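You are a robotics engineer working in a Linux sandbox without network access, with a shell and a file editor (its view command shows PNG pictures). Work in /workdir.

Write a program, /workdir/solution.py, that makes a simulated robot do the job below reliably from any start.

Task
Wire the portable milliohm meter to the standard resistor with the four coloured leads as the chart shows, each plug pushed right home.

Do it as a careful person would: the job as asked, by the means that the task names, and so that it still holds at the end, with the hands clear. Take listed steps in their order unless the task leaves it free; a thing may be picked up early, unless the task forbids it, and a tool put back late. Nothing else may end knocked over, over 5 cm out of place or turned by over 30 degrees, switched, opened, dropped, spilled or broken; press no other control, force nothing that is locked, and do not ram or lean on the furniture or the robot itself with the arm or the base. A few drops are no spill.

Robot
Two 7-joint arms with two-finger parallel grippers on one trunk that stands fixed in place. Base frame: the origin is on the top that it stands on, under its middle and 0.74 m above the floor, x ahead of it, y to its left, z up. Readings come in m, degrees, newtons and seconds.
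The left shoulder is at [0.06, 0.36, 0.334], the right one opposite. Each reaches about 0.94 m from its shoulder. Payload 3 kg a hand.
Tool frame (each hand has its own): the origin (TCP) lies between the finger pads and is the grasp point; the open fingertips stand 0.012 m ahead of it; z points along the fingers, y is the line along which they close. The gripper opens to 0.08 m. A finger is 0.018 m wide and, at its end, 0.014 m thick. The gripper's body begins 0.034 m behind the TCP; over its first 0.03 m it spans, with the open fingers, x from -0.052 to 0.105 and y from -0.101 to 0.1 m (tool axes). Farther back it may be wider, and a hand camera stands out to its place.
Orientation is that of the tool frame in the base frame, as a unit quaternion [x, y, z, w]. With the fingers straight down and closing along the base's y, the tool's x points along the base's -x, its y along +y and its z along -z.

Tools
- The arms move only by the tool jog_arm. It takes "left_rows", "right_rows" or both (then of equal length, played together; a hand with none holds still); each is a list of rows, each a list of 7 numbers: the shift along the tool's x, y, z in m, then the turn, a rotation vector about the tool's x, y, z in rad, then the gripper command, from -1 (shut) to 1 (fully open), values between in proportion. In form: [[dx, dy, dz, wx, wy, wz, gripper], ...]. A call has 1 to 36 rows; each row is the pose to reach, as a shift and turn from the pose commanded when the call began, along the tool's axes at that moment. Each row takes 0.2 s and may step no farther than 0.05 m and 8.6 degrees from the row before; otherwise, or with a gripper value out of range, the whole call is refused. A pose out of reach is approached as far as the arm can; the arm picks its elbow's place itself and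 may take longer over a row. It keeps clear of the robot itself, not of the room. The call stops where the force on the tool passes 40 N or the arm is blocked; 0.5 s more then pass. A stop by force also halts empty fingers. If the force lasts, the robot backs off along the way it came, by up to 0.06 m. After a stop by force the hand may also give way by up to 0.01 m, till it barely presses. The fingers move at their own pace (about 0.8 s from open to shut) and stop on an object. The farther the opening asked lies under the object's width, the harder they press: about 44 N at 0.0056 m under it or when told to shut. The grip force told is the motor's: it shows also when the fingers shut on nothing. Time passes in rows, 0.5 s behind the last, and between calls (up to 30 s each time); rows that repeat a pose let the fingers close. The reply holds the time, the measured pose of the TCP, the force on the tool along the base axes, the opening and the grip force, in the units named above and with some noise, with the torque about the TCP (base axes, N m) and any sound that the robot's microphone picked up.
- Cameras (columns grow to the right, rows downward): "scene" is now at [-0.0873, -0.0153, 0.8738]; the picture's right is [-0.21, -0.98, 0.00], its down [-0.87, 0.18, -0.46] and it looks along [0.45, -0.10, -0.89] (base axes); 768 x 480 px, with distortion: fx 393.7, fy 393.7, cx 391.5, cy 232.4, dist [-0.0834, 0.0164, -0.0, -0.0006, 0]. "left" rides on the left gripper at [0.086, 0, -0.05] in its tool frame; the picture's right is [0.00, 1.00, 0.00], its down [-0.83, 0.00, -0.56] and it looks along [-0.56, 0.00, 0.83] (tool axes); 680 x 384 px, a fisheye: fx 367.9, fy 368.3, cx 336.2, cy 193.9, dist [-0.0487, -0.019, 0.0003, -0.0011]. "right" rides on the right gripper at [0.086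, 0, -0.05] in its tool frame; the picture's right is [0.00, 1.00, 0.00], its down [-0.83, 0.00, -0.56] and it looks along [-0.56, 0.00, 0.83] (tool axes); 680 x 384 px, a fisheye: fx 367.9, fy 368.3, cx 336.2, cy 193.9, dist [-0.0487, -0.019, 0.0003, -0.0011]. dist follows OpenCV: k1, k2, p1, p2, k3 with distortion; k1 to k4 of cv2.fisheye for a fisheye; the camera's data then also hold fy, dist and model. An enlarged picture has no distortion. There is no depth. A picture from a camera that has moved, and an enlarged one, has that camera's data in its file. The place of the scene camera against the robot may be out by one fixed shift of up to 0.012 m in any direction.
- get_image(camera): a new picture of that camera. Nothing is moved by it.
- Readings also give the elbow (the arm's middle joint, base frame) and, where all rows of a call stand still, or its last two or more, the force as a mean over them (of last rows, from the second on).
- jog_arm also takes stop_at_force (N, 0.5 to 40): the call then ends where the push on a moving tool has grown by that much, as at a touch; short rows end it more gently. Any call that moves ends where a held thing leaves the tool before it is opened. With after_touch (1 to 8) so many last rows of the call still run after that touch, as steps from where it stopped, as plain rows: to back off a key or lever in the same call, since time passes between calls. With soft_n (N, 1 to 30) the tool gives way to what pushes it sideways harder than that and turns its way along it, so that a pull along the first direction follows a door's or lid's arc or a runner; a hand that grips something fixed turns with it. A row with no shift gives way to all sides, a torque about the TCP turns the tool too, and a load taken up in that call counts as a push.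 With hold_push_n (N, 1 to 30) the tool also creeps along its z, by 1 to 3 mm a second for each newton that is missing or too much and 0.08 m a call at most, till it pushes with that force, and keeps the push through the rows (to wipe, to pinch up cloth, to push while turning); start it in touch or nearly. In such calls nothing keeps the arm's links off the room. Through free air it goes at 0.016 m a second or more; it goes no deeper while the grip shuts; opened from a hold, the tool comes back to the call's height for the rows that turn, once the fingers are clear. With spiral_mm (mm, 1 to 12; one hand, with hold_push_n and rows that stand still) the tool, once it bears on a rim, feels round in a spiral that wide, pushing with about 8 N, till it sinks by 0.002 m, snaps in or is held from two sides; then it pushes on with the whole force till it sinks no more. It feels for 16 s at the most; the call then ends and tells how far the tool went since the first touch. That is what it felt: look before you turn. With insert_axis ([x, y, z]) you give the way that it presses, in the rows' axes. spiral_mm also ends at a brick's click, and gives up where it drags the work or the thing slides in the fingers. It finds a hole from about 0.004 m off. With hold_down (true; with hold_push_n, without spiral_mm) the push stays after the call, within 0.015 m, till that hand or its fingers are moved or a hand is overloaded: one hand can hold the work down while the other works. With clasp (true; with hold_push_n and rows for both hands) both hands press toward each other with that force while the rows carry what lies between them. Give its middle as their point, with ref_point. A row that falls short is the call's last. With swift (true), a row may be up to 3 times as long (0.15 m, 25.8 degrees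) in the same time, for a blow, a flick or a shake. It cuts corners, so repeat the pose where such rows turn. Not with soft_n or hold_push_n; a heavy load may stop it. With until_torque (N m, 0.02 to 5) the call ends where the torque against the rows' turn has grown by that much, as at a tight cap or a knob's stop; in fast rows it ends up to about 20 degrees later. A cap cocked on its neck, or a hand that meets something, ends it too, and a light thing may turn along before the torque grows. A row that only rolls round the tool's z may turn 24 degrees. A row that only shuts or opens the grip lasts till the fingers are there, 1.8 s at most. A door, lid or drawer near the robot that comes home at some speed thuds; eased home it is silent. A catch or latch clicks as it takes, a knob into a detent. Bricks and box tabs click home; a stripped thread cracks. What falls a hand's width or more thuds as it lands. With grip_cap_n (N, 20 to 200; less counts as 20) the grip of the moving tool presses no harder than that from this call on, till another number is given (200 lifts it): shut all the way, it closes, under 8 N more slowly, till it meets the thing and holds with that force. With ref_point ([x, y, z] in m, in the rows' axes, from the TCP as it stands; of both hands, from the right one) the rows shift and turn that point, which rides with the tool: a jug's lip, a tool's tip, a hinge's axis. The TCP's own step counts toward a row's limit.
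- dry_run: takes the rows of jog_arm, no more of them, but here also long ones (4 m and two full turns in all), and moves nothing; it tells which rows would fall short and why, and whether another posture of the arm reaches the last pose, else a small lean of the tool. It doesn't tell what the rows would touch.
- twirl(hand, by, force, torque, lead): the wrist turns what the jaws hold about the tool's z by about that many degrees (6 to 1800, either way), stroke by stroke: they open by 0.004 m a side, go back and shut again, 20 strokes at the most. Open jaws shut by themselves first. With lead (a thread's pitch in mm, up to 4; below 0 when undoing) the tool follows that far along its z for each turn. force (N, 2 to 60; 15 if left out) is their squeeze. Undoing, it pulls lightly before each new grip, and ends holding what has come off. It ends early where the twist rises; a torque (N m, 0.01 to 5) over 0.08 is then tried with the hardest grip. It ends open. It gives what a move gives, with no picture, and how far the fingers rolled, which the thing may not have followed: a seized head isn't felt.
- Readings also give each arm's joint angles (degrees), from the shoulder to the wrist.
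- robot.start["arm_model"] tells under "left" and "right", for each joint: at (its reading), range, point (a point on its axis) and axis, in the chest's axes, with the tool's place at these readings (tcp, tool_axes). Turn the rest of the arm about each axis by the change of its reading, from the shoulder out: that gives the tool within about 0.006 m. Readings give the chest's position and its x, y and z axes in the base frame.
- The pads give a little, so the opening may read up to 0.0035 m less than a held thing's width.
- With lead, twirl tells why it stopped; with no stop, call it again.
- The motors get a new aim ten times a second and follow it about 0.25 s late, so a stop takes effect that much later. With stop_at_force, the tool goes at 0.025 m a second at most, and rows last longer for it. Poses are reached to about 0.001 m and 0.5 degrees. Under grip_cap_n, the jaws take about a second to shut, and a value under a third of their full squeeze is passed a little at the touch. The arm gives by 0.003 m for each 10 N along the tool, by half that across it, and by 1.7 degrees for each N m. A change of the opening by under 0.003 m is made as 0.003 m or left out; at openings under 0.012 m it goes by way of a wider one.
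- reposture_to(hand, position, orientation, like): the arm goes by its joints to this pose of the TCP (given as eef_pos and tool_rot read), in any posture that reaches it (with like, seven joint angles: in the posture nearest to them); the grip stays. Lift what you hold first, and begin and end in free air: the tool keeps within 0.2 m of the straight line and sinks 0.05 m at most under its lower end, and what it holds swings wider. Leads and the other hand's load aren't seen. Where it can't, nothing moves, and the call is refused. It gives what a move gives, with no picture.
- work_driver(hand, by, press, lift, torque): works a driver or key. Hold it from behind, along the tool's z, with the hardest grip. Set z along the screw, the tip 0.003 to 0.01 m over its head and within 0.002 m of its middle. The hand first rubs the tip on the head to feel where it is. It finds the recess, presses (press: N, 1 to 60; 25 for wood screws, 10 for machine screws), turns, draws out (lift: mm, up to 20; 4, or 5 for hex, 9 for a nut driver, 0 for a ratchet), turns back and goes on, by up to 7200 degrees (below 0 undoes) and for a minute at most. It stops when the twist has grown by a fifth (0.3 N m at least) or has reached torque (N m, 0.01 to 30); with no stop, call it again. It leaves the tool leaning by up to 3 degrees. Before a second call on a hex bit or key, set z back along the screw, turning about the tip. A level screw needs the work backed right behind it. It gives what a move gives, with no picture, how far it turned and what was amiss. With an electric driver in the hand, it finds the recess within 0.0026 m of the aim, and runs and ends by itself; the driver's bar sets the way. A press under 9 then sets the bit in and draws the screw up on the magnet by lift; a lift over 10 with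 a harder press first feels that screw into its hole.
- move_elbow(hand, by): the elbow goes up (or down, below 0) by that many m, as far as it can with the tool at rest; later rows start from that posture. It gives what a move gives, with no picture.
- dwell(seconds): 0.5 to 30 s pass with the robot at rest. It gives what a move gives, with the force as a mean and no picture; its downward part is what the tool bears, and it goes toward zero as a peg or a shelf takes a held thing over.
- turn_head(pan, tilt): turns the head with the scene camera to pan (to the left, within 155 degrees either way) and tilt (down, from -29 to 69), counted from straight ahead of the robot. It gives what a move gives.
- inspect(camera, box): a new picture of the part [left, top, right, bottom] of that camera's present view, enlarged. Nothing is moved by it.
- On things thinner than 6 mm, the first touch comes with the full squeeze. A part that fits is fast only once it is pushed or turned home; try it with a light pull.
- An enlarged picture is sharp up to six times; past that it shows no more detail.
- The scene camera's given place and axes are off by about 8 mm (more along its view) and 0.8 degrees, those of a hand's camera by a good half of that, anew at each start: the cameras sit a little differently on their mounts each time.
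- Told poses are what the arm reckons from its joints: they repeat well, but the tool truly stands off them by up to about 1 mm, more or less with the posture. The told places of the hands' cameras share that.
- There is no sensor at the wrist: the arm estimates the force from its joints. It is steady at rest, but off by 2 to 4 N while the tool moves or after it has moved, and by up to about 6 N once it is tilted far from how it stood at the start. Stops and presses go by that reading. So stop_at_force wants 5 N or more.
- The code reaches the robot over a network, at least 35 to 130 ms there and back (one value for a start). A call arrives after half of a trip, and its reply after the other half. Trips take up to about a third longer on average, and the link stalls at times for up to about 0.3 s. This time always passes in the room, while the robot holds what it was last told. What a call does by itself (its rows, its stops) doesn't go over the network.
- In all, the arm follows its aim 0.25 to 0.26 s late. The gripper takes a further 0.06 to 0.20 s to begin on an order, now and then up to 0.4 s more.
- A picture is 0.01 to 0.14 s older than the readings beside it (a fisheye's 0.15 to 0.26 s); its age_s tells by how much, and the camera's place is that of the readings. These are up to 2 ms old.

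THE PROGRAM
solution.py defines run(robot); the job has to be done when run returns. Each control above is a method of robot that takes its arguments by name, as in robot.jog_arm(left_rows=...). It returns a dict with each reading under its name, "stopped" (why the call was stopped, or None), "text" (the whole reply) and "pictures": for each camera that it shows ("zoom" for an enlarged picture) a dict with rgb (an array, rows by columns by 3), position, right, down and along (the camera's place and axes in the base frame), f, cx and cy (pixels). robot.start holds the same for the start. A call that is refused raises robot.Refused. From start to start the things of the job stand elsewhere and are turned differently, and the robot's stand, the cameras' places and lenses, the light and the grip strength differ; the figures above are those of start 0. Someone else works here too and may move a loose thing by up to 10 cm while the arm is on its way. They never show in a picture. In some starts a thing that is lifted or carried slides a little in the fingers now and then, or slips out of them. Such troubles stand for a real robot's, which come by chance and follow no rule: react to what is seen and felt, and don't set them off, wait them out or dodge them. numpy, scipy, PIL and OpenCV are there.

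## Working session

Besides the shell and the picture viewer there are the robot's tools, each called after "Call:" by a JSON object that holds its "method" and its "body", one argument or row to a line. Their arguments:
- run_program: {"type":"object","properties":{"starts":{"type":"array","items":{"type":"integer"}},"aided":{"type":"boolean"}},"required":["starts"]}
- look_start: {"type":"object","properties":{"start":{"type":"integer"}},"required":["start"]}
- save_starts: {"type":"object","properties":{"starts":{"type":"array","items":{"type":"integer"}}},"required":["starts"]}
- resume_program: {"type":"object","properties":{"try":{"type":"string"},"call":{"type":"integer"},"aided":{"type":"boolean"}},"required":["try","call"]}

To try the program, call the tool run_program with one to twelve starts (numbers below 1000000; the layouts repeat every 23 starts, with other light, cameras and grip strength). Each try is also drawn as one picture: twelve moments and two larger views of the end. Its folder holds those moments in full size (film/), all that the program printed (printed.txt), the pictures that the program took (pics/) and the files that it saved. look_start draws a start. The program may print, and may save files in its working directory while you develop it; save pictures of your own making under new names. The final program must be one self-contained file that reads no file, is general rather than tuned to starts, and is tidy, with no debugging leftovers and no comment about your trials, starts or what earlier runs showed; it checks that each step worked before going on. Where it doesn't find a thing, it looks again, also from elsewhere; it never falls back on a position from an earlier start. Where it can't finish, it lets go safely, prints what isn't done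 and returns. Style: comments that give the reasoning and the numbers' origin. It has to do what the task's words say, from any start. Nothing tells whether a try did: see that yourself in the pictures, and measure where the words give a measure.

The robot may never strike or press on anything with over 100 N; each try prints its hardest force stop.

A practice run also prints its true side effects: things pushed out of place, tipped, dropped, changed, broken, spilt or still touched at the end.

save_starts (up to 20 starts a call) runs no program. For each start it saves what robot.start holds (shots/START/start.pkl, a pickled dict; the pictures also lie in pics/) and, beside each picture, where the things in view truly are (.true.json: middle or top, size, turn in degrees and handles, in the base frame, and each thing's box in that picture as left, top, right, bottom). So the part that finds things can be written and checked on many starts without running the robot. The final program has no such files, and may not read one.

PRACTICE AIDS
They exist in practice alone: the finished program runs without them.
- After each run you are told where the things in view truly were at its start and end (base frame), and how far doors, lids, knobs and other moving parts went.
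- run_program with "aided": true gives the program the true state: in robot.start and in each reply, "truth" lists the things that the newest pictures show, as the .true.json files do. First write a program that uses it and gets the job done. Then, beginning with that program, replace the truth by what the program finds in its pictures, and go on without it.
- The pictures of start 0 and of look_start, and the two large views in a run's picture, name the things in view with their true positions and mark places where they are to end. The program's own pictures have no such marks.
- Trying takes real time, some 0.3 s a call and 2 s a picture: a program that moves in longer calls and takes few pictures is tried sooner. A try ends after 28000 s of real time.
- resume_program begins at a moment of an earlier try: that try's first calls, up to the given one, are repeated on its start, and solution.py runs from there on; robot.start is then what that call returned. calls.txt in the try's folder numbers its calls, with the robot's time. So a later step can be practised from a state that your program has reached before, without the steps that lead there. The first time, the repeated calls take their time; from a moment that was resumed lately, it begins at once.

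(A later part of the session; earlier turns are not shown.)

View /tmp/a.png

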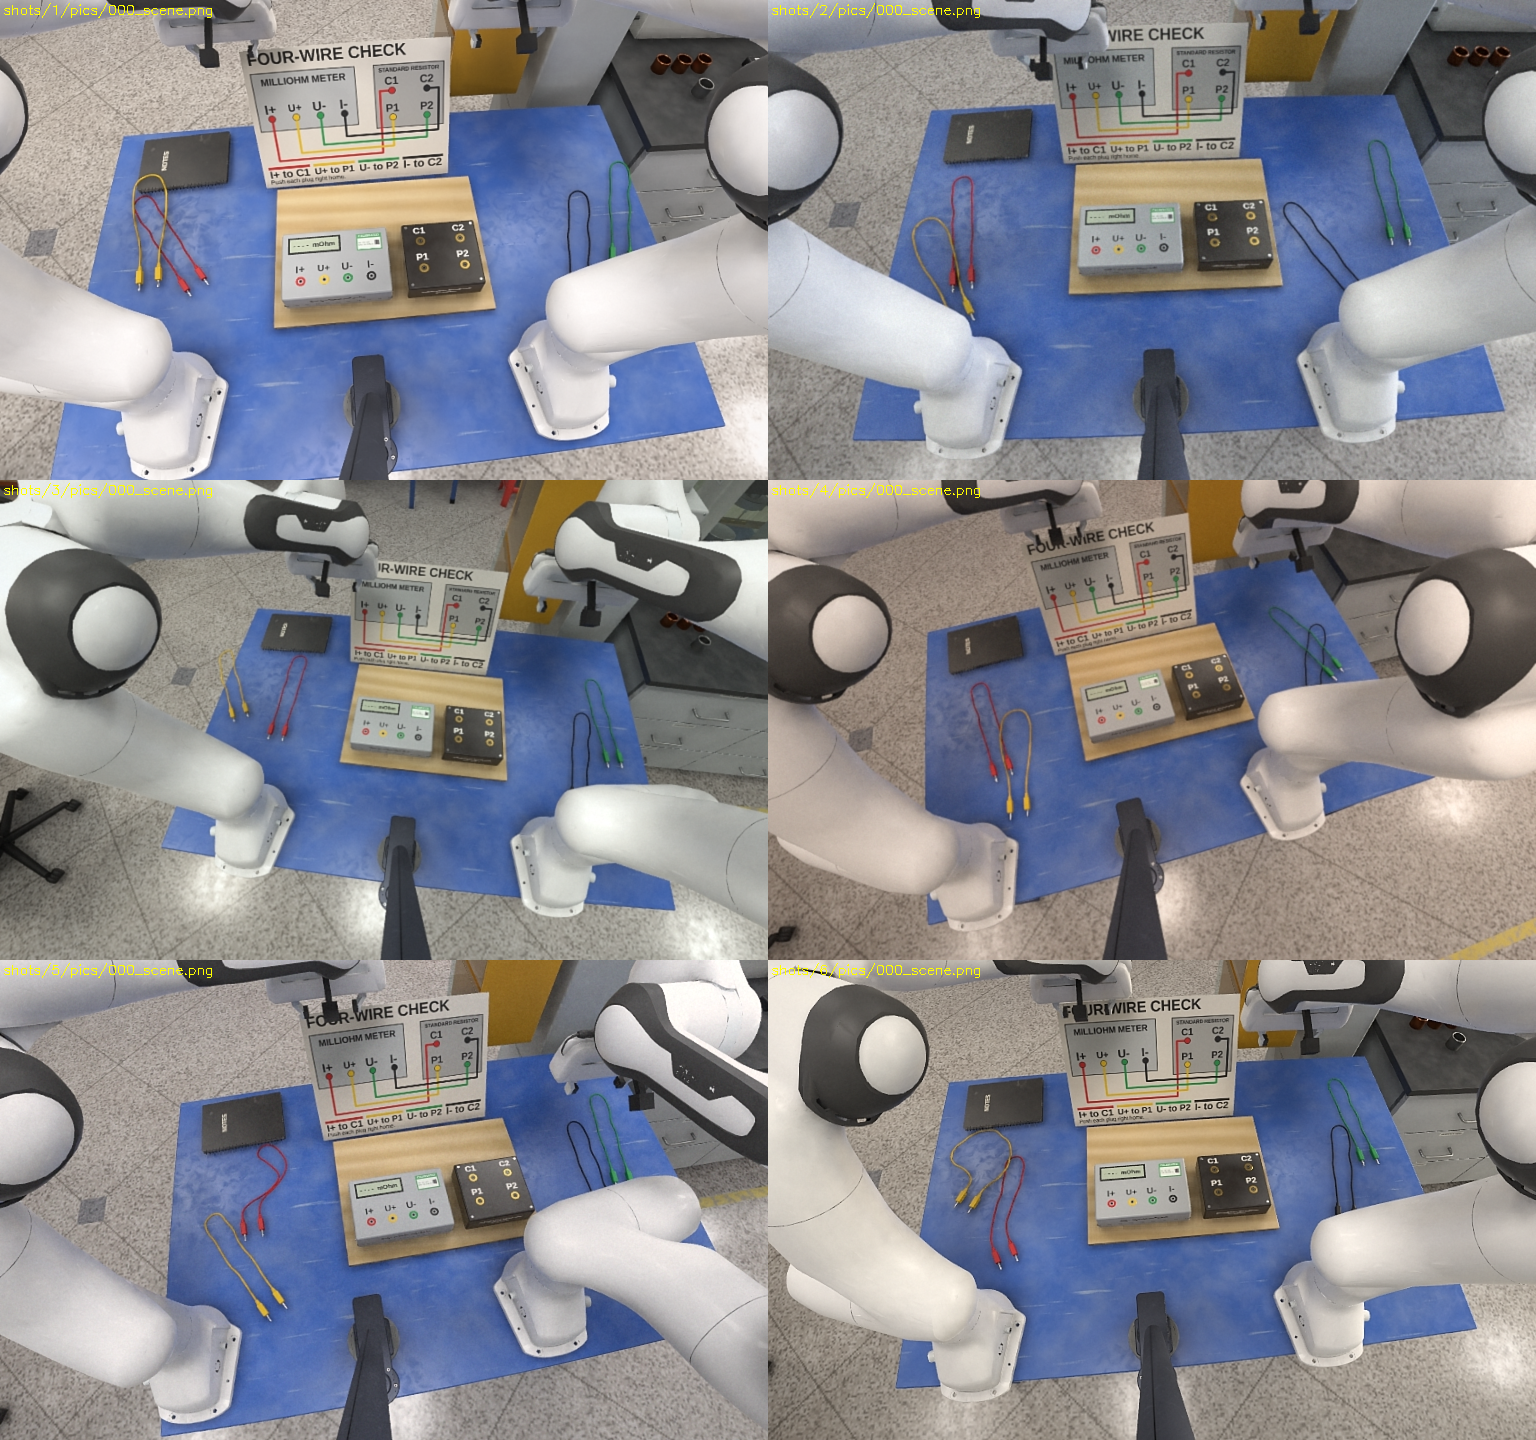

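View /tmp/b.png

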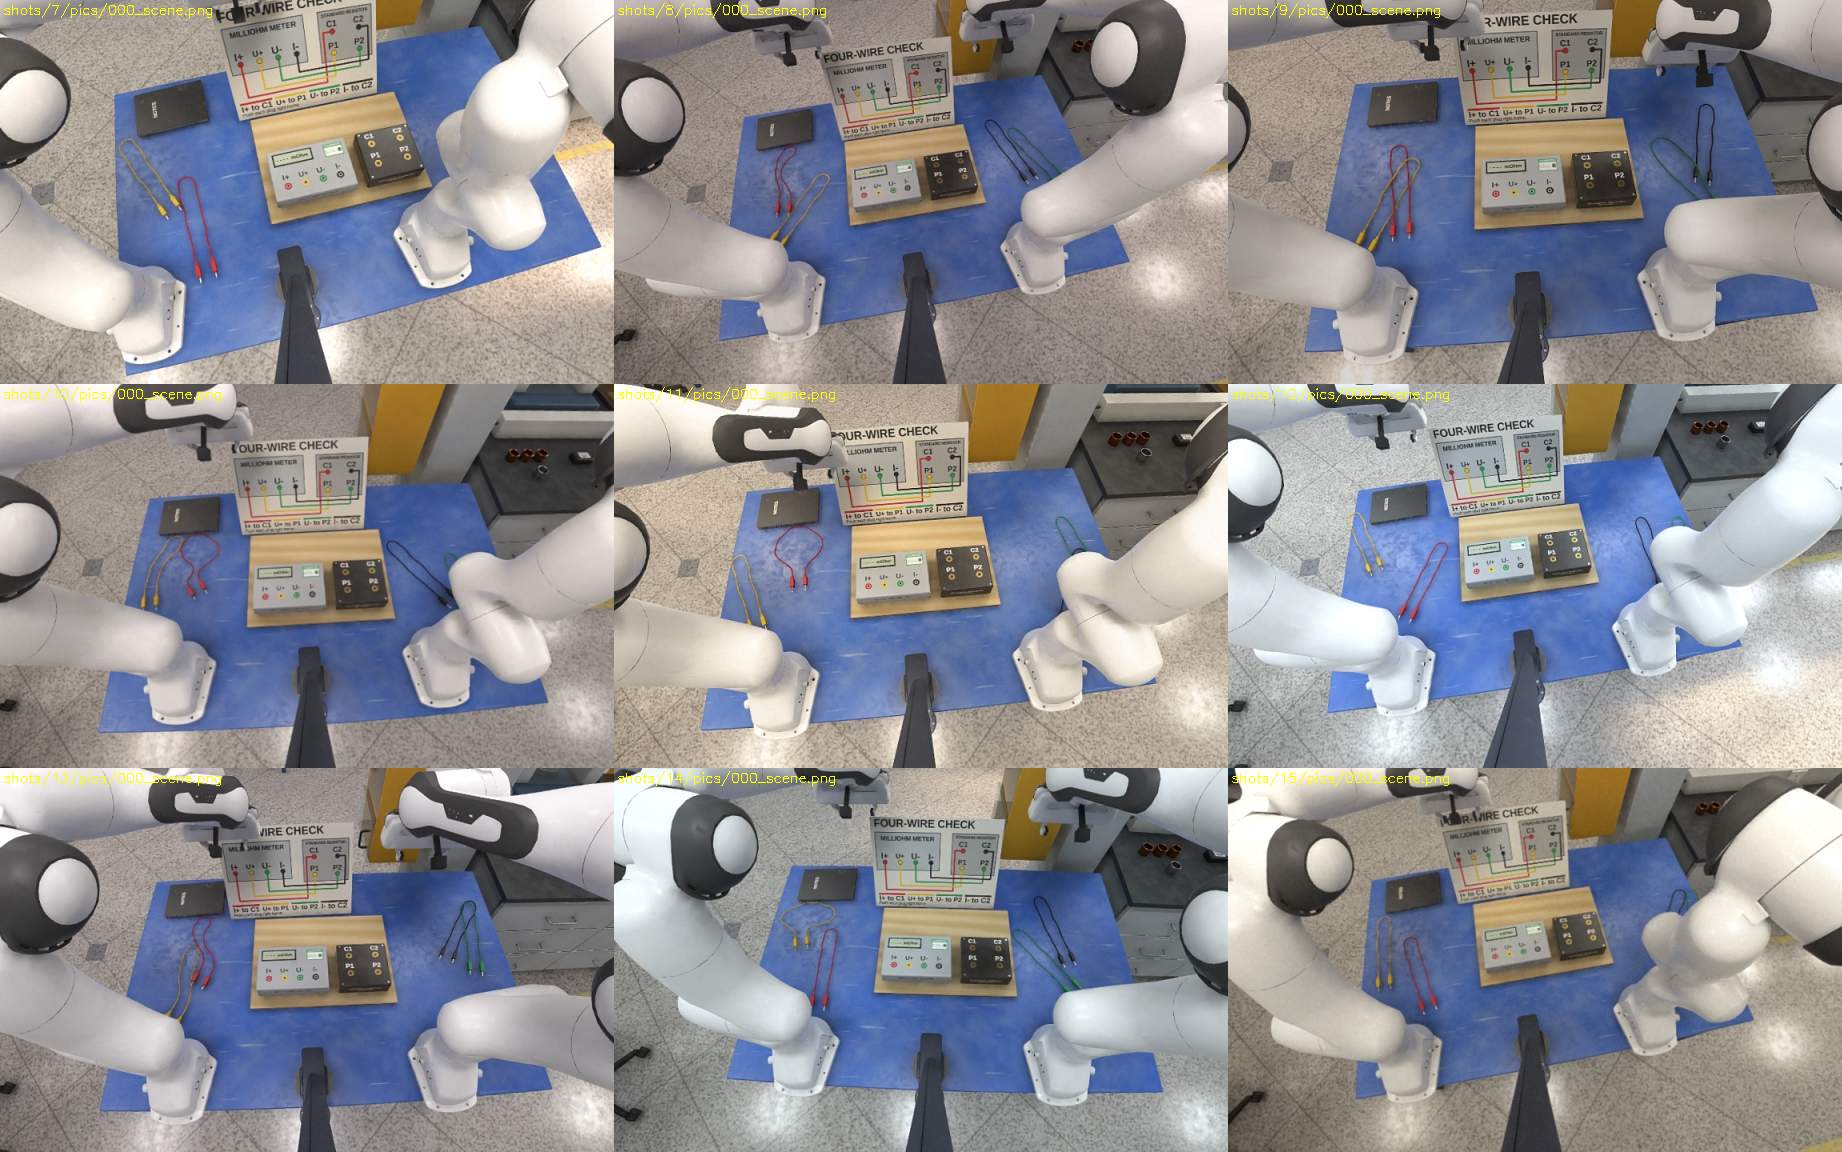

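View /tmp/c.png

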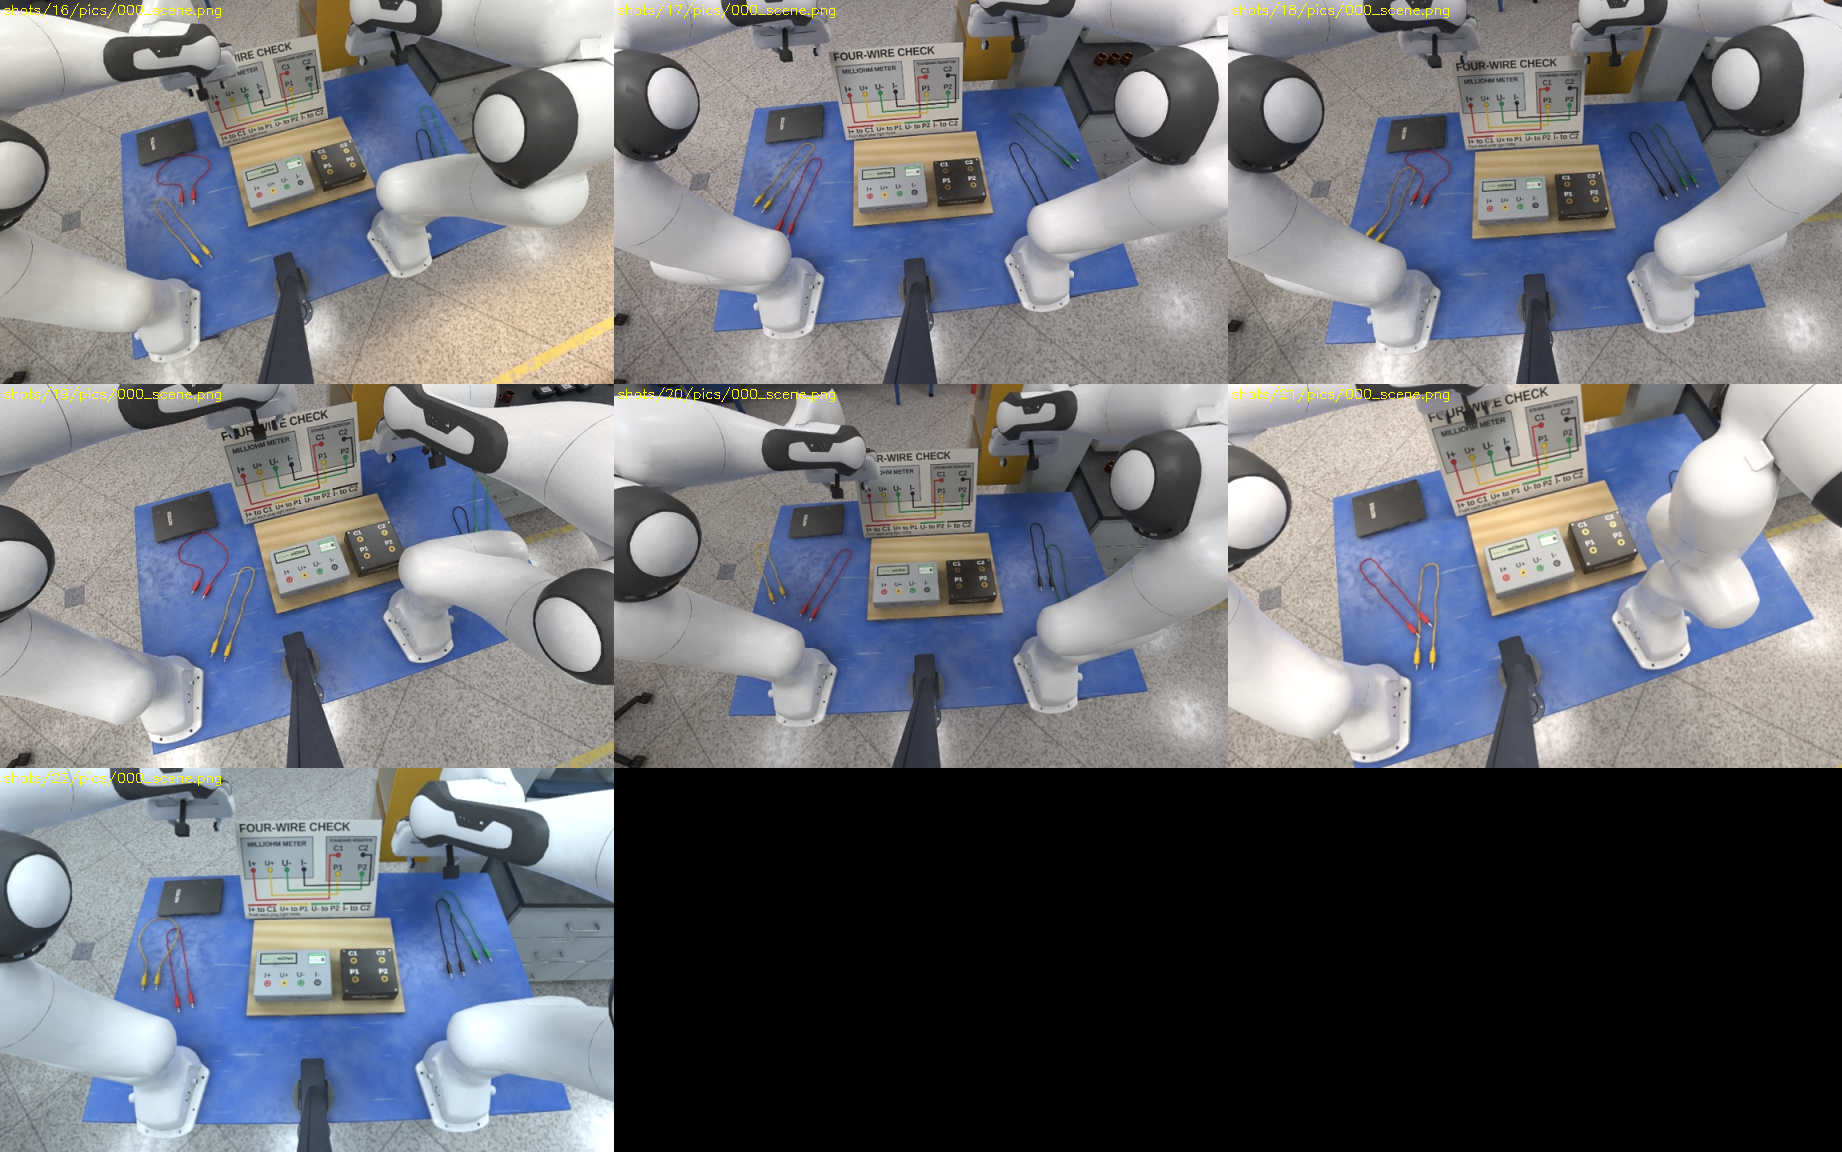

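```bash
cd /workdir; python3 -c "
import json,pickle,numpy as np
for s in range(23):
    T={}
    for c in ['scene','left','right']:
        for t in json.load(open(f'shots/{s}/pics/000_{c}.true.json'))['things']:
            T[(t['name'],tuple(t['centre']))]=t
    d=pickle.load(open(f'shots/{s}/start.pkl','rb'))
    print('==',s,d['left_eef_pos'],d['right_eef_pos'],d['left_tool_rot'],d['right_tool_rot'],d['chest position'],d['arm_model']['left']['point'][0],d['pictures']['scene']['position'],d['pictures']['scene']['f'],d['pictures']['left']['f'],d['pictures']['left']['rgb'].shape)
    print('   ',' | '.join(f\"{k[0].replace(' banana plug','')[:8]} {k[1]} {t['yaw']}\" for k,t in sorted(T.items()) if 'yaw' in t))
"; python3 -c "import cv2,scipy,numpy;print(cv2.__version__,scipy.__version__,numpy.__version__)"; python3 -c "import mujoco"; python3 -c "import matplotlib"; python3 -c "import torch"; python3 -c "import sklearn"; which gcc g++
```

```text
== 0 [0.5423, 0.1658, 0.308] [0.3023, -0.8439, 0.348] [0.0, 1.0, -0.001, 0.001] [0.0, 1.0, 0.0, 0.0] [0.0001, 0.0001, 0.3339] [0.06, 0.36, 0.0] [-0.0873 -0.0153  0.8738] 393.7 367.9 (384, 680, 3)
    black (0.143, -0.44, 0.006) -86.0 | black (0.146, -0.48, 0.006) -86.0 | four-wir (0.372, -0.04, 0.006) -90.0 | green (0.116, -0.56, 0.006) -111.0 | green (0.131, -0.523, 0.006) -111.0 | notebook (0.635, 0.405, 0.007) 2.0 | portable (0.317, 0.05, 0.04) -90.0 | red (0.295, 0.328, 0.006) -96.0 | red (0.299, 0.368, 0.006) -96.0 | wiring c (0.639, 0.0, 0.133) -90.0 | yellow (0.378, 0.423, 0.006) -111.0 | yellow (0.392, 0.461, 0.006) -111.0
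== 1 [0.6048, 0.2176, 0.2957] [0.536, -0.2757, 0.3464] [0.0, 1.0, 0.0, 0.0] [0.0, 1.0, 0.0, -0.001] [-0.0, 0.0, 0.334] [0.06, 0.36, 0.0] [-0.086  -0.0077  0.8739] 442.0 367.9 (384, 680, 3)
    green (0.239, -0.577, 0.006) -109.0 | green (0.252, -0.539, 0.006) -109.0 | notebook (0.585, 0.405, 0.007) 2.0 | red (0.262, 0.364, 0.006) -55.0 | red (0.285, 0.332, 0.006) -55.0 | standard (0.267, -0.16, 0.04) -90.0 | wiring c (0.592, -0.003, 0.133) -89.0 | yellow (0.286, 0.465, 0.006) -83.0 | yellow (0.291, 0.426, 0.006) -83.0
== 2 [0.5581, 0.1679, 0.2953] [0.5705, -0.2466, 0.3613] [0.0, 1.0, 0.0, 0.0] [0.0, 1.0, 0.0, 0.0] [-0.0, -0.0, 0.3341] [0.06, 0.36, 0.0] [-0.0869 -0.0033  0.873 ] 443.4 367.9 (384, 680, 3)
    four-wir (0.372, -0.04, 0.006) -90.0 | green (0.314, -0.562, 0.006) -94.0 | green (0.317, -0.522, 0.006) -94.0 | notebook (0.635, 0.405, 0.007) 2.0 | portable (0.317, 0.05, 0.04) -90.0 | red (0.248, 0.429, 0.006) -80.0 | red (0.255, 0.389, 0.006) -80.0 | standard (0.317, -0.16, 0.04) -90.0 | wiring c (0.639, 0.0, 0.133) -90.0 | yellow (0.185, 0.383, 0.006) -61.0
== 3 [0.5408, 0.2143, 0.3045] [0.4633, -0.2793, 0.3705] [0.0, 1.0, 0.0, 0.0] [0.0, 1.0, 0.0, -0.001] [-0.0, 0.0001, 0.3341] [0.06, 0.36, 0.0] [-0.0849  0.0081  0.875 ] 333.7 367.9 (384, 680, 3)
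    black (0.178, -0.469, 0.006) -100.0 | black (0.185, -0.43, 0.006) -100.0 | green (0.303, -0.544, 0.006) -86.0 | green (0.306, -0.584, 0.006) -86.0 | notebook (0.635, 0.405, 0.007) 2.0 | portable (0.317, 0.05, 0.04) -90.0 | red (0.276, 0.349, 0.006) -90.0 | red (0.276, 0.389, 0.006) -90.0 | standard (0.317, -0.16, 0.04) -90.0 | wiring c (0.639, 0.0, 0.133) -90.0 | yellow (0.312, 0.514, 0.006) -58.0 | yellow (0.334, 0.48, 0.006) -58.0
== 4 [0.6138, 0.0136, 0.3271] [0.4461, -0.4242, 0.3074] [0.001, 1.0, 0.001, 0.001] [0.0, 1.0, 0.0, 0.0] [-0.0002, -0.0001, 0.3341] [0.06, 0.36, 0.0] [-0.0922 -0.0181  0.8706] 358.5 367.9 (384, 680, 3)
    black (0.211, -0.555, 0.006) -116.0 | black (0.228, -0.52, 0.006) -114.0 | four-wir (0.372, -0.14, 0.006) -90.0 | green (0.283, -0.621, 0.006) -71.0 | green (0.303, -0.657, 0.006) -80.0 | portable (0.317, -0.05, 0.04) -90.0 | red (0.24, 0.303, 0.006) -79.0 | red (0.247, 0.264, 0.006) -79.0 | standard (0.317, -0.26, 0.04) -90.0 | wiring c (0.639, -0.1, 0.133) -90.0 | yellow (0.139, 0.234, 0.006) -93.0 | yellow (0.141, 0.274, 0.006) -93.0
== 5 [0.5374, -0.016, 0.3566] [0.3126, -0.4485, 0.3279] [0.0, 1.0, 0.0, 0.0] [0.0, 1.0, 0.0, 0.0] [0.0, 0.0002, 0.3339] [0.06, 0.36, 0.0] [-0.0893 -0.0131  0.872 ] 399.0 367.9 (384, 680, 3)
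    black (0.176, -0.601, 0.006) -93.0 | black (0.178, -0.561, 0.006) -93.0 | four-wir (0.322, -0.19, 0.006) -90.0 | green (0.255, -0.673, 0.006) -99.0 | green (0.262, -0.634, 0.006) -99.0 | portable (0.267, -0.1, 0.04) -90.0 | red (0.28, 0.254, 0.006) -84.0 | red (0.284, 0.214, 0.006) -84.0 | standard (0.267, -0.31, 0.04) -90.0 | wiring c (0.591, -0.157, 0.133) -89.0 | yellow (0.093, 0.215, 0.006) -59.0 | yellow (0.114, 0.18, 0.006) -59.0
== 6 [0.6433, 0.0889, 0.2819] [0.5071, -0.3113, 0.3001] [0.0, 1.0, 0.0, 0.0] [0.0, 1.0, 0.0, 0.001] [0.0001, 0.0001, 0.3341] [0.06, 0.36, 0.0] [-0.0883 -0.0054  0.872 ] 392.3 367.9 (384, 680, 3)
    black (0.223, -0.5, 0.006) -104.0 | black (0.233, -0.461, 0.006) -104.0 | four-wir (0.372, -0.09, 0.006) -90.0 | green (0.382, -0.57, 0.006) -89.0 | green (0.384, -0.61, 0.006) -87.0 | notebook (0.635, 0.355, 0.007) 2.0 | red (0.193, 0.334, 0.006) -67.0 | red (0.209, 0.297, 0.006) -67.0 | standard (0.317, -0.21, 0.04) -90.0 | wiring c (0.639, -0.05, 0.133) -90.0 | yellow (0.335, 0.405, 0.006) -116.0 | yellow (0.353, 0.441, 0.006) -116.0
== 7 [0.5741, -0.0059, 0.311] [0.0816, -0.7791, 0.3075] [0.0, 1.0, 0.0, 0.0] [0.0, 1.0, 0.0, 0.0] [0.0001, 0.0, 0.3341] [0.06, 0.36, 0.0] [-0.0975 -0.0157  0.8665] 432.8 367.9 (384, 680, 3)
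    black (0.107, -0.59, 0.006) -117.0 | black (0.14, -0.554, 0.006) -124.0 | four-wir (0.322, -0.19, 0.006) -90.0 | green (0.139, -0.681, 0.006) -87.0 | green (0.143, -0.636, 0.006) -78.0 | notebook (0.585, 0.255, 0.007) 2.0 | portable (0.267, -0.1, 0.04) -90.0 | red (0.081, 0.229, 0.006) -84.0 | red (0.085, 0.189, 0.006) -84.0 | wiring c (0.589, -0.15, 0.133) -90.0 | yellow (0.26, 0.3, 0.006) -63.0 | yellow (0.278, 0.264, 0.006) -63.0
== 8 [0.6238, 0.2197, 0.3176] [0.5836, -0.3269, 0.303] [0.001, 1.0, 0.0, 0.0] [0.0, 1.0, 0.0, 0.0] [-0.0002, -0.0001, 0.334] [0.06, 0.36, 0.0] [-0.0895 -0.0122  0.8717] 351.7 367.9 (384, 680, 3)
    black (0.274, -0.416, 0.006) -73.0 | black (0.285, -0.454, 0.006) -73.0 | notebook (0.635, 0.405, 0.007) 2.0 | portable (0.317, 0.05, 0.04) -90.0 | red (0.303, 0.376, 0.006) -96.0 | red (0.307, 0.416, 0.006) -96.0 | standard (0.317, -0.16, 0.04) -90.0 | wiring c (0.639, -0.02, 0.133) -90.0 | yellow (0.187, 0.397, 0.006) -127.0 | yellow (0.211, 0.43, 0.006) -127.0
== 9 [0.5366, 0.1561, 0.313] [0.4638, -0.3774, 0.2807] [0.0, 1.0, 0.0, 0.0] [0.0, 1.0, 0.0, 0.0] [-0.0, 0.0001, 0.3342] [0.06, 0.36, 0.0] [-0.0881 -0.0052  0.8721] 447.3 367.9 (384, 680, 3)
    black (0.315, -0.522, 0.006) -109.0 | black (0.328, -0.484, 0.006) -109.0 | green (0.216, -0.494, 0.006) -62.0 | green (0.235, -0.529, 0.006) -62.0 | notebook (0.635, 0.355, 0.007) 2.0 | portable (0.317, 0.0, 0.04) -90.0 | red (0.216, 0.341, 0.006) -87.0 | red (0.221, 0.299, 0.006) -85.0 | standard (0.317, -0.21, 0.04) -90.0 | wiring c (0.639, -0.05, 0.133) -90.0 | yellow (0.18, 0.393, 0.006) -113.0 | yellow (0.2, 0.428, 0.006) -110.0
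== 10 [0.5323, 0.2086, 0.3383] [0.2983, -0.8459, 0.2771] [0.0, 1.0, 0.0, -0.001] [0.0, 1.0, 0.0, 0.0] [-0.0001, 0.0001, 0.3342] [0.06, 0.36, 0.0] [-0.0872 -0.0043  0.8728] 375.1 367.9 (384, 680, 3)
    black (0.202, -0.427, 0.006) -54.0 | black (0.226, -0.46, 0.006) -54.0 | green (0.108, -0.485, 0.006) -62.0 | green (0.127, -0.52, 0.006) -62.0 | notebook (0.585, 0.405, 0.007) 2.0 | portable (0.267, 0.05, 0.04) -90.0 | red (0.28, 0.358, 0.006) -60.0 | red (0.3, 0.323, 0.006) -60.0 | steel tu (0.66, -0.9, 0.078) -90.0 | wiring c (0.589, 0.0, 0.133) -90.0 | yellow (0.249, 0.51, 0.006) -82.0 | yellow (0.254, 0.47, 0.006) -82.0
== 11 [0.5157, 0.2259, 0.2752] [0.3023, -0.8438, 0.374] [0.0, 1.0, 0.0, 0.0] [0.0, 1.0, 0.0, 0.0] [-0.0, 0.0001, 0.334] [0.06, 0.36, 0.0] [-0.0872 -0.008   0.8731] 390.7 367.9 (384, 680, 3)
    black (0.131, -0.461, 0.006) -120.0 | black (0.151, -0.426, 0.006) -117.0 | four-wir (0.372, -0.04, 0.006) -90.0 | green (0.242, -0.551, 0.006) -85.0 | green (0.251, -0.595, 0.006) -87.0 | notebook (0.635, 0.405, 0.007) 2.0 | portable (0.317, 0.05, 0.04) -90.0 | red (0.334, 0.362, 0.006) -85.0 | red (0.338, 0.323, 0.006) -85.0 | wiring c (0.639, 0.0, 0.133) -90.0 | yellow (0.203, 0.472, 0.006) -66.0 | yellow (0.22, 0.435, 0.006) -66.0
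== 12 [0.6157, 0.2835, 0.3013] [0.3019, -0.844, 0.3545] [-0.001, 1.0, 0.0, 0.0] [0.0, 1.0, 0.0, 0.0] [0.0001, -0.0003, 0.3339] [0.06, 0.36, 0.0] [-0.0919 -0.0107  0.8697] 353.8 367.9 (384, 680, 3)
    black (0.174, -0.456, 0.006) -89.0 | black (0.175, -0.496, 0.006) -89.0 | green (0.161, -0.571, 0.006) -104.0 | green (0.171, -0.532, 0.006) -104.0 | notebook (0.635, 0.405, 0.007) 2.0 | red (0.188, 0.335, 0.006) -115.0 | red (0.205, 0.371, 0.006) -115.0 | wiring c (0.639, 0.0, 0.133) -90.0 | yellow (0.37, 0.488, 0.006) -65.0 | yellow (0.387, 0.452, 0.006) -65.0
== 13 [0.5861, 0.2153, 0.2882] [0.4579, -0.2736, 0.3575] [0.0, 1.0, 0.0, 0.0] [0.001, 1.0, 0.0, -0.001] [-0.0, 0.0001, 0.334] [0.06, 0.36, 0.0] [-0.0858 -0.0026  0.8739] 379.4 367.9 (384, 680, 3)
    black (0.357, -0.474, 0.006) -120.0 | black (0.372, -0.436, 0.006) -125.0 | green (0.309, -0.555, 0.006) -102.0 | green (0.315, -0.516, 0.006) -102.0 | notebook (0.635, 0.405, 0.007) 2.0 | portable (0.317, 0.05, 0.04) -90.0 | red (0.3, 0.326, 0.006) -112.0 | red (0.315, 0.364, 0.006) -112.0 | standard (0.317, -0.16, 0.04) -90.0 | wiring c (0.642, 0.058, 0.133) -89.0 | yellow (0.168, 0.401, 0.006) -117.0 | yellow (0.186, 0.436, 0.006) -117.0
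== 14 [0.6459, 0.2298, 0.3204] [0.5321, -0.3202, 0.3637] [0.001, 1.0, 0.0, 0.0] [0.0, 1.0, 0.0, 0.0] [0.0001, -0.0001, 0.3339] [0.06, 0.36, 0.0] [-0.0861  0.0018  0.8736] 370.4 367.9 (384, 680, 3)
    black (0.339, -0.425, 0.006) -76.0 | black (0.348, -0.464, 0.006) -76.0 | green (0.231, -0.431, 0.006) -52.0 | green (0.256, -0.462, 0.006) -52.0 | notebook (0.635, 0.405, 0.007) 2.0 | red (0.172, 0.368, 0.006) -88.0 | red (0.173, 0.328, 0.006) -88.0 | standard (0.317, -0.16, 0.04) -90.0 | wiring c (0.639, 0.0, 0.133) -90.0 | yellow (0.372, 0.468, 0.006) -75.0 | yellow (0.382, 0.43, 0.006) -75.0
== 15 [0.6531, 0.0998, 0.294] [0.1993, -0.756, 0.3344] [-0.001, 1.0, 0.0, 0.001] [-0.001, 1.0, 0.0, 0.0] [0.0001, 0.0001, 0.334] [0.06, 0.36, 0.0] [-0.0911 -0.0119  0.8705] 354.4 367.9 (384, 680, 3)
    black (0.229, -0.52, 0.006) -122.0 | black (0.256, -0.488, 0.006) -128.0 | four-wir (0.372, -0.09, 0.006) -90.0 | green (0.194, -0.63, 0.006) -106.0 | green (0.205, -0.592, 0.006) -112.0 | notebook (0.635, 0.355, 0.007) 2.0 | portable (0.317, 0.0, 0.04) -90.0 | red (0.175, 0.321, 0.006) -75.0 | red (0.185, 0.283, 0.006) -75.0 | wiring c (0.645, -0.026, 0.133) -90.0 | yellow (0.278, 0.468, 0.006) -86.0 | yellow (0.281, 0.428, 0.006) -86.0
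== 16 [0.5455, 0.0707, 0.2861] [0.45, -0.4061, 0.3422] [0.0, 1.0, 0.0, 0.0] [0.0, 1.0, 0.0, 0.0] [0.0001, 0.0002, 0.334] [0.06, 0.36, 0.0] [-0.0934 -0.0227  0.8708] 349.6 367.9 (384, 680, 3)
    black (0.12, -0.565, 0.006) -118.0 | black (0.139, -0.53, 0.006) -118.0 | green (0.218, -0.668, 0.006) -102.0 | green (0.226, -0.629, 0.006) -102.0 | notebook (0.635, 0.305, 0.007) 2.0 | portable (0.317, -0.05, 0.04) -90.0 | red (0.37, 0.235, 0.006) -98.0 | red (0.376, 0.275, 0.006) -98.0 | standard (0.317, -0.26, 0.04) -90.0 | wiring c (0.639, -0.1, 0.133) -90.0 | yellow (0.154, 0.257, 0.006) -63.0 | yellow (0.173, 0.221, 0.006) -63.0
== 17 [0.6266, 0.2713, 0.3212] [0.5602, -0.2858, 0.3578] [0.0, 1.0, 0.0, 0.0] [0.0, 1.0, 0.0, 0.0] [0.0001, -0.0, 0.3341] [0.06, 0.36, 0.0] [-0.0866 -0.0077  0.8735] 369.4 367.9 (384, 680, 3)
    black (0.203, -0.414, 0.006) -80.0 | black (0.21, -0.453, 0.006) -80.0 | green (0.365, -0.564, 0.006) -56.0 | green (0.387, -0.597, 0.006) -56.0 | notebook (0.635, 0.405, 0.007) 2.0 | red (0.214, 0.38, 0.006) -109.0 | red (0.227, 0.418, 0.006) -109.0 | standard (0.317, -0.16, 0.04) -90.0 | wiring c (0.639, 0.0, 0.133) -90.0 | yellow (0.305, 0.466, 0.006) -122.0 | yellow (0.326, 0.5, 0.006) -122.0
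== 18 [0.618, 0.2048, 0.3317] [0.6246, -0.2419, 0.3046] [0.0, 1.0, 0.001, 0.0] [0.0, 1.0, 0.0, 0.0] [-0.0001, -0.0001, 0.334] [0.06, 0.36, 0.0] [-0.0842 -0.0073  0.8756] 365.1 367.9 (384, 680, 3)
    black (0.319, -0.447, 0.006) -76.0 | black (0.329, -0.486, 0.006) -76.0 | green (0.349, -0.53, 0.006) -79.0 | green (0.357, -0.569, 0.006) -79.0 | notebook (0.635, 0.405, 0.007) 2.0 | red (0.347, 0.341, 0.006) -110.0 | red (0.361, 0.378, 0.006) -110.0 | wiring c (0.642, 0.005, 0.133) -91.0 | yellow (0.227, 0.475, 0.006) -125.0 | yellow (0.249, 0.508, 0.006) -125.0
== 19 [0.4833, -0.0424, 0.3783] [0.3565, -0.3805, 0.3297] [0.0, 1.0, 0.0, 0.0] [0.0, 1.0, 0.0, 0.0] [0.0, -0.0, 0.3341] [0.06, 0.36, 0.0] [-0.0964 -0.0188  0.8678] 375.0 367.9 (384, 680, 3)
    black (0.085, -0.626, 0.006) -123.0 | black (0.107, -0.592, 0.006) -123.0 | four-wir (0.322, -0.19, 0.006) -90.0 | green (0.207, -0.704, 0.006) -120.0 | green (0.227, -0.669, 0.006) -120.0 | portable (0.267, -0.1, 0.04) -90.0 | red (0.287, 0.221, 0.006) -128.0 | red (0.312, 0.252, 0.006) -129.0 | standard (0.267, -0.31, 0.04) -90.0 | wiring c (0.589, -0.15, 0.133) -90.0 | yellow (0.091, 0.192, 0.006) -119.0 | yellow (0.111, 0.227, 0.006) -119.0
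== 20 [0.5232, 0.1989, 0.2855] [0.5887, -0.3167, 0.2943] [0.0, 1.0, 0.0, 0.0] [0.0, 1.0, 0.0, 0.0] [-0.0, -0.0001, 0.3338] [0.06, 0.36, 0.0] [-0.0834 -0.004   0.8761] 353.4 367.9 (384, 680, 3)
    black (0.304, -0.448, 0.006) -96.0 | black (0.308, -0.408, 0.006) -96.0 | four-wir (0.372, -0.04, 0.006) -90.0 | notebook (0.635, 0.405, 0.007) 2.0 | portable (0.317, 0.05, 0.04) -90.0 | red (0.237, 0.361, 0.006) -114.0 | red (0.254, 0.398, 0.006) -114.0 | standard (0.317, -0.16, 0.04) -90.0 | wiring c (0.639, 0.0, 0.133) -90.0 | yellow (0.304, 0.514, 0.006) -60.0 | yellow (0.324, 0.48, 0.006) -60.0
== 21 [0.5575, -0.0483, 0.3005] [0.0815, -0.7793, 0.3043] [0.0, 1.0, 0.0, 0.0] [0.0, 1.0, 0.0, 0.0] [0.0, 0.0002, 0.3341] [0.06, 0.36, 0.0] [-0.096  -0.0203  0.8684] 414.1 367.9 (384, 680, 3)
    black (0.195, -0.588, 0.006) -106.0 | black (0.204, -0.547, 0.006) -104.0 | four-wir (0.322, -0.19, 0.006) -90.0 | green (0.068, -0.629, 0.006) -68.0 | green (0.084, -0.666, 0.006) -68.0 | notebook (0.585, 0.255, 0.007) 2.0 | portable (0.267, -0.1, 0.04) -90.0 | red (0.184, 0.234, 0.007) -61.0 | red (0.202, 0.199, 0.006) -61.0 | wiring c (0.589, -0.15, 0.133) -90.0 | yellow (0.097, 0.202, 0.006) -103.0 | yellow (0.106, 0.241, 0.006) -103.0
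== 22 [0.5887, 0.2735, 0.3375] [0.4561, -0.2805, 0.3342] [0.001, 1.0, 0.0, 0.001] [0.0, 1.0, 0.0, 0.0] [0.0001, 0.0, 0.3341] [0.06, 0.36, 0.0] [-0.0819 -0.0015  0.8773] 408.9 367.9 (384, 680, 3)
    black (0.338, -0.417, 0.006) -91.0 | black (0.343, -0.457, 0.006) -91.0 | four-wir (0.372, -0.04, 0.006) -90.0 | green (0.383, -0.513, 0.006) -77.0 | green (0.39, -0.552, 0.006) -77.0 | notebook (0.635, 0.405, 0.007) 2.0 | red (0.246, 0.379, 0.006) -72.0 | red (0.258, 0.341, 0.006) -72.0 | standard (0.317, -0.16, 0.04) -90.0 | wiring c (0.639, 0.0, 0.133) -90.0 | yellow (0.314, 0.495, 0.006) -86.0 | yellow (0.317, 0.455, 0.006) -86.0
4.12.0 1.16.1 2.3.5Traceback (most recent call last):
  File "<string>", line 1, in <module>
    import matplotlib
ModuleNotFoundError: No module named 'matplotlib'
Traceback (most recent call last):
  File "<string>", line 1, in <module>
    import torch
ModuleNotFoundError: No module named 'torch'
Traceback (most recent call last):
  File "<string>", line 1, in <module>
    import sklearn
ModuleNotFoundError: No module named 'sklearn'
which: no gcc in (/usr/local/sbin:/usr/local/bin:/usr/sbin:/usr/bin:/sbin:/bin)
which: no g++ in (/usr/local/sbin:/usr/local/bin:/usr/sbin:/usr/bin:/sbin:/bin)
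```

```bash
cd /workdir; cat > dev/base0.py <<'E'
import time, pickle
import numpy as np, cv2
from scipy.spatial.transform import Rotation as Rot
np.set_printoptions(precision=4,suppress=True,linewidth=200)
def unit(v):
    v=np.asarray(v,float); return v/np.linalg.norm(v)
def frame(z,x):
    z=unit(z); x=np.asarray(x,float); x=unit(x-z*(x@z)); return np.c_[x,np.cross(z,x),z]
DOWN=frame([0,0,-1],[-1,0,0])
def rot(axis,deg): return Rot.from_rotvec(unit(axis)*np.radians(deg)).as_matrix()
class Bot:
    def __init__(s,robot):
        s.r=robot; s.last=robot.start; s.grip={'left':1,'right':1}; s.n=0; s.log=[]
    def call(s,name,**k):
        t=time.time(); r=getattr(s.r,name)(**k)
        if 'left_eef_pos' in r: s.last=r
        s.n+=1
        print('#',s.n,name,'%.1fs'%(time.time()-t),'t',r.get('t'),r.get('stopped'),list(r.get('pictures',{})))
        return r
    def pose(s,h): return np.array(s.last[h+'_eef_pos']),Rot.from_quat(s.last[h+'_tool_rot']).as_matrix()
    def move(s,h,p=None,R=None,g=None,step=0.045,turn=8,hold=0,**k):
        p0,R0=s.pose(h)
        p=p0 if p is None else np.asarray(p,float); R=R0 if R is None else R
        if g is not None: s.grip[h]=g
        d=R0.T@(p-p0); w=Rot.from_matrix(R0.T@R).as_rotvec()
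        n=int(max(1,np.ceil(np.linalg.norm(d)/step),np.ceil(np.degrees(np.linalg.norm(w))/turn)))
        n=min(n,36-hold)
        rows=[[*map(float,d*i/n),*map(float,w*i/n),s.grip[h]] for i in range(1,n+1)]
        rows+=[rows[-1]]*hold
        r=s.call('jog_arm',**{h+'_rows':rows},**k)
        p1,R1=s.pose(h)
        print('   ',h,'at',p1,'err mm',(p1-p)*1000,'deg %.2f'%np.degrees(Rot.from_matrix(R1.T@R).magnitude()),'F',r[h+'_contact_force'],'w',r[h+'_width'],r[h+'_grip_force'],'q',r[h+'_joint angles'])
        return r
    def pic(s,cam,tag,box=None):
        r=s.call('get_image',camera=cam) if box is None else s.call('inspect',camera=cam,box=[int(b) for b in box])
        p=list(r['pictures'].values())[0] if box is None else r['pictures']['zoom']
        if box is None: p=r['pictures'][cam]
        cv2.imwrite(f'x_{tag}.png',p['rgb'][:,:,::-1])
        pickle.dump(dict(pic=dict(p),truth=r.get('truth'),state={k:v for k,v in s.last.items() if k not in('pictures',)}),open(f'x_{tag}.pkl','wb'))
        return r
E
cat > dev/e1.py <<'E'
def run(robot):
    b=Bot(robot)
    print([a for a in dir(robot) if not a.startswith('_')])
    look=rot([0,1,0],34)@DOWN
    r=b.move('left',[0.33,0.35,0.25],look)
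    print(r['text']); print(r.keys())
    r=b.pic('left','l_high'); print(r['text'],r.keys())
    b.move('left',[0.33,0.35,0.06],look)
    b.pic('left','l_low')
    r=b.pic('left','l_low_zoom',[240,100,440,280]); print(r['text'],{k:(v if k!='rgb' else v.shape) for k,v in r['pictures']['zoom'].items()})
    b.move('left',[0.33,0.35,0.25],look)
    b.move('left',[0.36,-0.04,0.25],look)
    b.pic('left','board')
    b.move('left',[0.33,0.05,0.12],look)
    b.pic('left','meter')
    b.pic('left','meter_zoom',[240,100,440,280])
    b.move('left',[0.36,-0.16,0.12],look)
    b.pic('left','res')
    b.pic('left','res_zoom',[200,80,470,300])
    b.move('left',[0.36,0.1,0.25],DOWN)
    b.move('right',[0.36,-0.5,0.3],DOWN)
    R=frame([0,np.cos(np.radians(34)),np.sin(np.radians(34))],[0,0,1])
    R=frame([0,1,0],[-1,0,0]); R=rot([0,0,1],34)@R
    b.move('right',[0.38,-0.2,0.3],R)
    b.pic('right','grip_side')
    b.pic('right','grip_side_z',[200,60,470,330])
    b.pic('scene','scene')
    r=b.call('dry_run',left_rows=[[0,0,0.1,0,1.0,0,1]]); print(r)
E
cat dev/base0.py dev/e1.py > solution.py
```

```text
(no output)
```

Call:
{"method": "run_program", "body": {
  "starts": [0],
  "aided": true
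}}

```text
start 0: the program ran to its end; ended at 18 s after 21 calls; force stops 0; side effects: none; picture: runs/003_start0/film.png
truly, at the start (base frame, m): yellow test lead middle [0.48, 0.479, 0.003]; yellow banana plug middle [0.392, 0.461, 0.006], turned -111.0 degrees; yellow banana plug middle [0.378, 0.423, 0.006], turned -111.0 degrees; red test lead middle [0.447, 0.361, 0.003]; red banana plug middle [0.299, 0.368, 0.006], turned -96.0 degrees; red banana plug middle [0.295, 0.328, 0.006], turned -96.0 degrees; black test lead middle [0.298, -0.448, 0.003]; black banana plug middle [0.143, -0.44, 0.006], turned -86.0 degrees; black banana plug middle [0.146, -0.48, 0.006], turned -86.0 degrees; green test lead middle [0.267, -0.596, 0.003]; green banana plug middle [0.131, -0.523, 0.006], turned -111.0 degrees; green banana plug middle [0.116, -0.56, 0.006], turned -111.0 degrees; wiring chart middle [0.639, 0.0, 0.133], turned -90.0 degrees; portable milliohm meter middle [0.317, 0.05, 0.04], turned -90.0 degrees; notebook middle [0.635, 0.405, 0.007], turned 2.0 degrees; four-wire kit board middle [0.372, -0.04, 0.006], turned -90.0 degrees
truly, at the end (base frame, m): yellow test lead middle [0.48, 0.479, 0.003]; yellow banana plug middle [0.392, 0.461, 0.006], turned -111.0 degrees; yellow banana plug middle [0.378, 0.423, 0.006], turned -111.0 degrees; red test lead middle [0.447, 0.361, 0.003]; red banana plug middle [0.299, 0.368, 0.006], turned -96.0 degrees; red banana plug middle [0.295, 0.328, 0.006], turned -96.0 degrees; black test lead middle [0.298, -0.448, 0.003]; black banana plug middle [0.143, -0.44, 0.006], turned -86.0 degrees; black banana plug middle [0.146, -0.48, 0.006], turned -86.0 degrees; green test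 lead middle [0.267, -0.596, 0.003]; green banana plug middle [0.131, -0.523, 0.006], turned -111.0 degrees; green banana plug middle [0.116, -0.56, 0.006], turned -111.0 degrees; portable milliohm meter middle [0.317, 0.05, 0.04], turned -90.0 degrees; standard resistor middle [0.317, -0.16, 0.04], turned -90.0 degrees; four-wire kit board middle [0.372, -0.04, 0.006], turned -90.0 degrees; wiring chart middle [0.639, 0.0, 0.133], turned -90.0 degrees
tre': [0.48, 0.479, 0.003], 'corners': [[0.55, 0.461, 0.002], [0.515, 0.533, 0.003], [0.439, 0.5, 0.002], [0.407, 0.412, 0.006]], 'top_z': 0.006}, {'name': 'yellow banana plug', 'centre': [0.392, 0.461, 0.006], 'size': [0.012, 0.012, 0.046], 'yaw': -111.0, 'tilt': 90, 'foot_top_z': [0.0, 0.012]}, {'name': 'yellow banana plug', 'centre': [0.378, 0.423, 0.006], 'size': [0.012, 0.012, 0.046], 'yaw': -111.0, 'tilt': 90, 'foot_top_z': [0.0, 0.012]}, {'name': 'red test lead', 'centre': [0.447, 0.361, 0.003], 'corners': [[0.551, 0.345, 0.002], [0.55, 0.386, 0.002], [0.33, 0.365, 0.006], [0.326, 0.325, 0.006]], 'top_z': 0.006}, {'name': 'red banana plug', 'centre': [0.299, 0.368, 0.006], 'size': [0.012, 0.012, 0.046], 'yaw': -96.0, 'tilt': 90, 'foot_top_z': [0.0, 0.012]}, {'name': 'red banana plug', 'centre': [0.295, 0.328, 0.006], 'size': [0.012, 0.012, 0.046], 'yaw': -96.0, 'tilt': 90, 'foot_top_z': [0.0, 0.012]}, {'name': 'black test lead', 'centre': [0.298, -0.448, 0.003], 'corners': [[0.41, -0.455, 0.002], [0.405, -0.427, 0.002], [0.174, -0.437, 0.006], [0.177, -0.477, 0.006]], 'top_z': 0.006}, {'name': 'black banana plug', 'centre': [0.143, -0.44, 0.006], 'size': [0.012, 0.012, 0.046], 'yaw': -86.0, 'tilt': 90, 'foot_top_z': [0.0, 0.012]}, {'name': 'black banana plug', 'centre': [0.146, -0.48, 0.006], 'size': [0.012, 0.012,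 0.046], 'yaw': -86.0, 'tilt': 90, 'foot_top_z': [0.0, 0.012]}, {'name': 'green test lead', 'centre': [0.267, -0.596, 0.003], 'corners': [[0.372, -0.622, 0.002], [0.159, -0.534, 0.006], [0.145, -0.571, 0.006], [0.366, -0.649, 0.002]], 'top_z': 0.006}, {'name': 'green banana plug', 'centre': [0.131, -0.523, 0.006], 'size': [0.012, 0.012, 0.046], 'yaw': -111.0, 'tilt': 90, 'foot_top_z': [0.0, 0.012]}, {'name': 'green banana plug', 'centre': [0.116, -0.56, 0.006], 'size': [0.012, 0.012, 0.046], 'yaw': -111.0, 'tilt': 90, 'foot_top_z': [0.0, 0.012]}, {'name': 'portable milliohm meter', 'centre': [0.317, 0.05, 0.04], 'size': [0.21, 0.14, 0.056], 'yaw': -90.0, 'tilt': 0, 'foot_top_z': [0.012, 0.068]}, {'name': 'standard resistor', 'centre': [0.317, -0.16, 0.04], 'size': [0.15, 0.14, 0.056], 'yaw': -90.0, 'tilt': 0, 'foot_top_z': [0.012, 0.068]}, {'name': 'four-wire kit board', 'centre': [0.372, -0.04, 0.006], 'size': [0.44, 0.32, 0.012], 'yaw': -90.0, 'tilt': 0, 'foot_top_z': [0.0, 0.012]}, {'name': 'wiring chart', 'centre': [0.639, 0.0, 0.133], 'size': [0.42, 0.193, 0.265], 'yaw': -90.0, 'tilt': 0, 'foot_top_z': [0.0, 0.265]}], 'pictures': {}}
```

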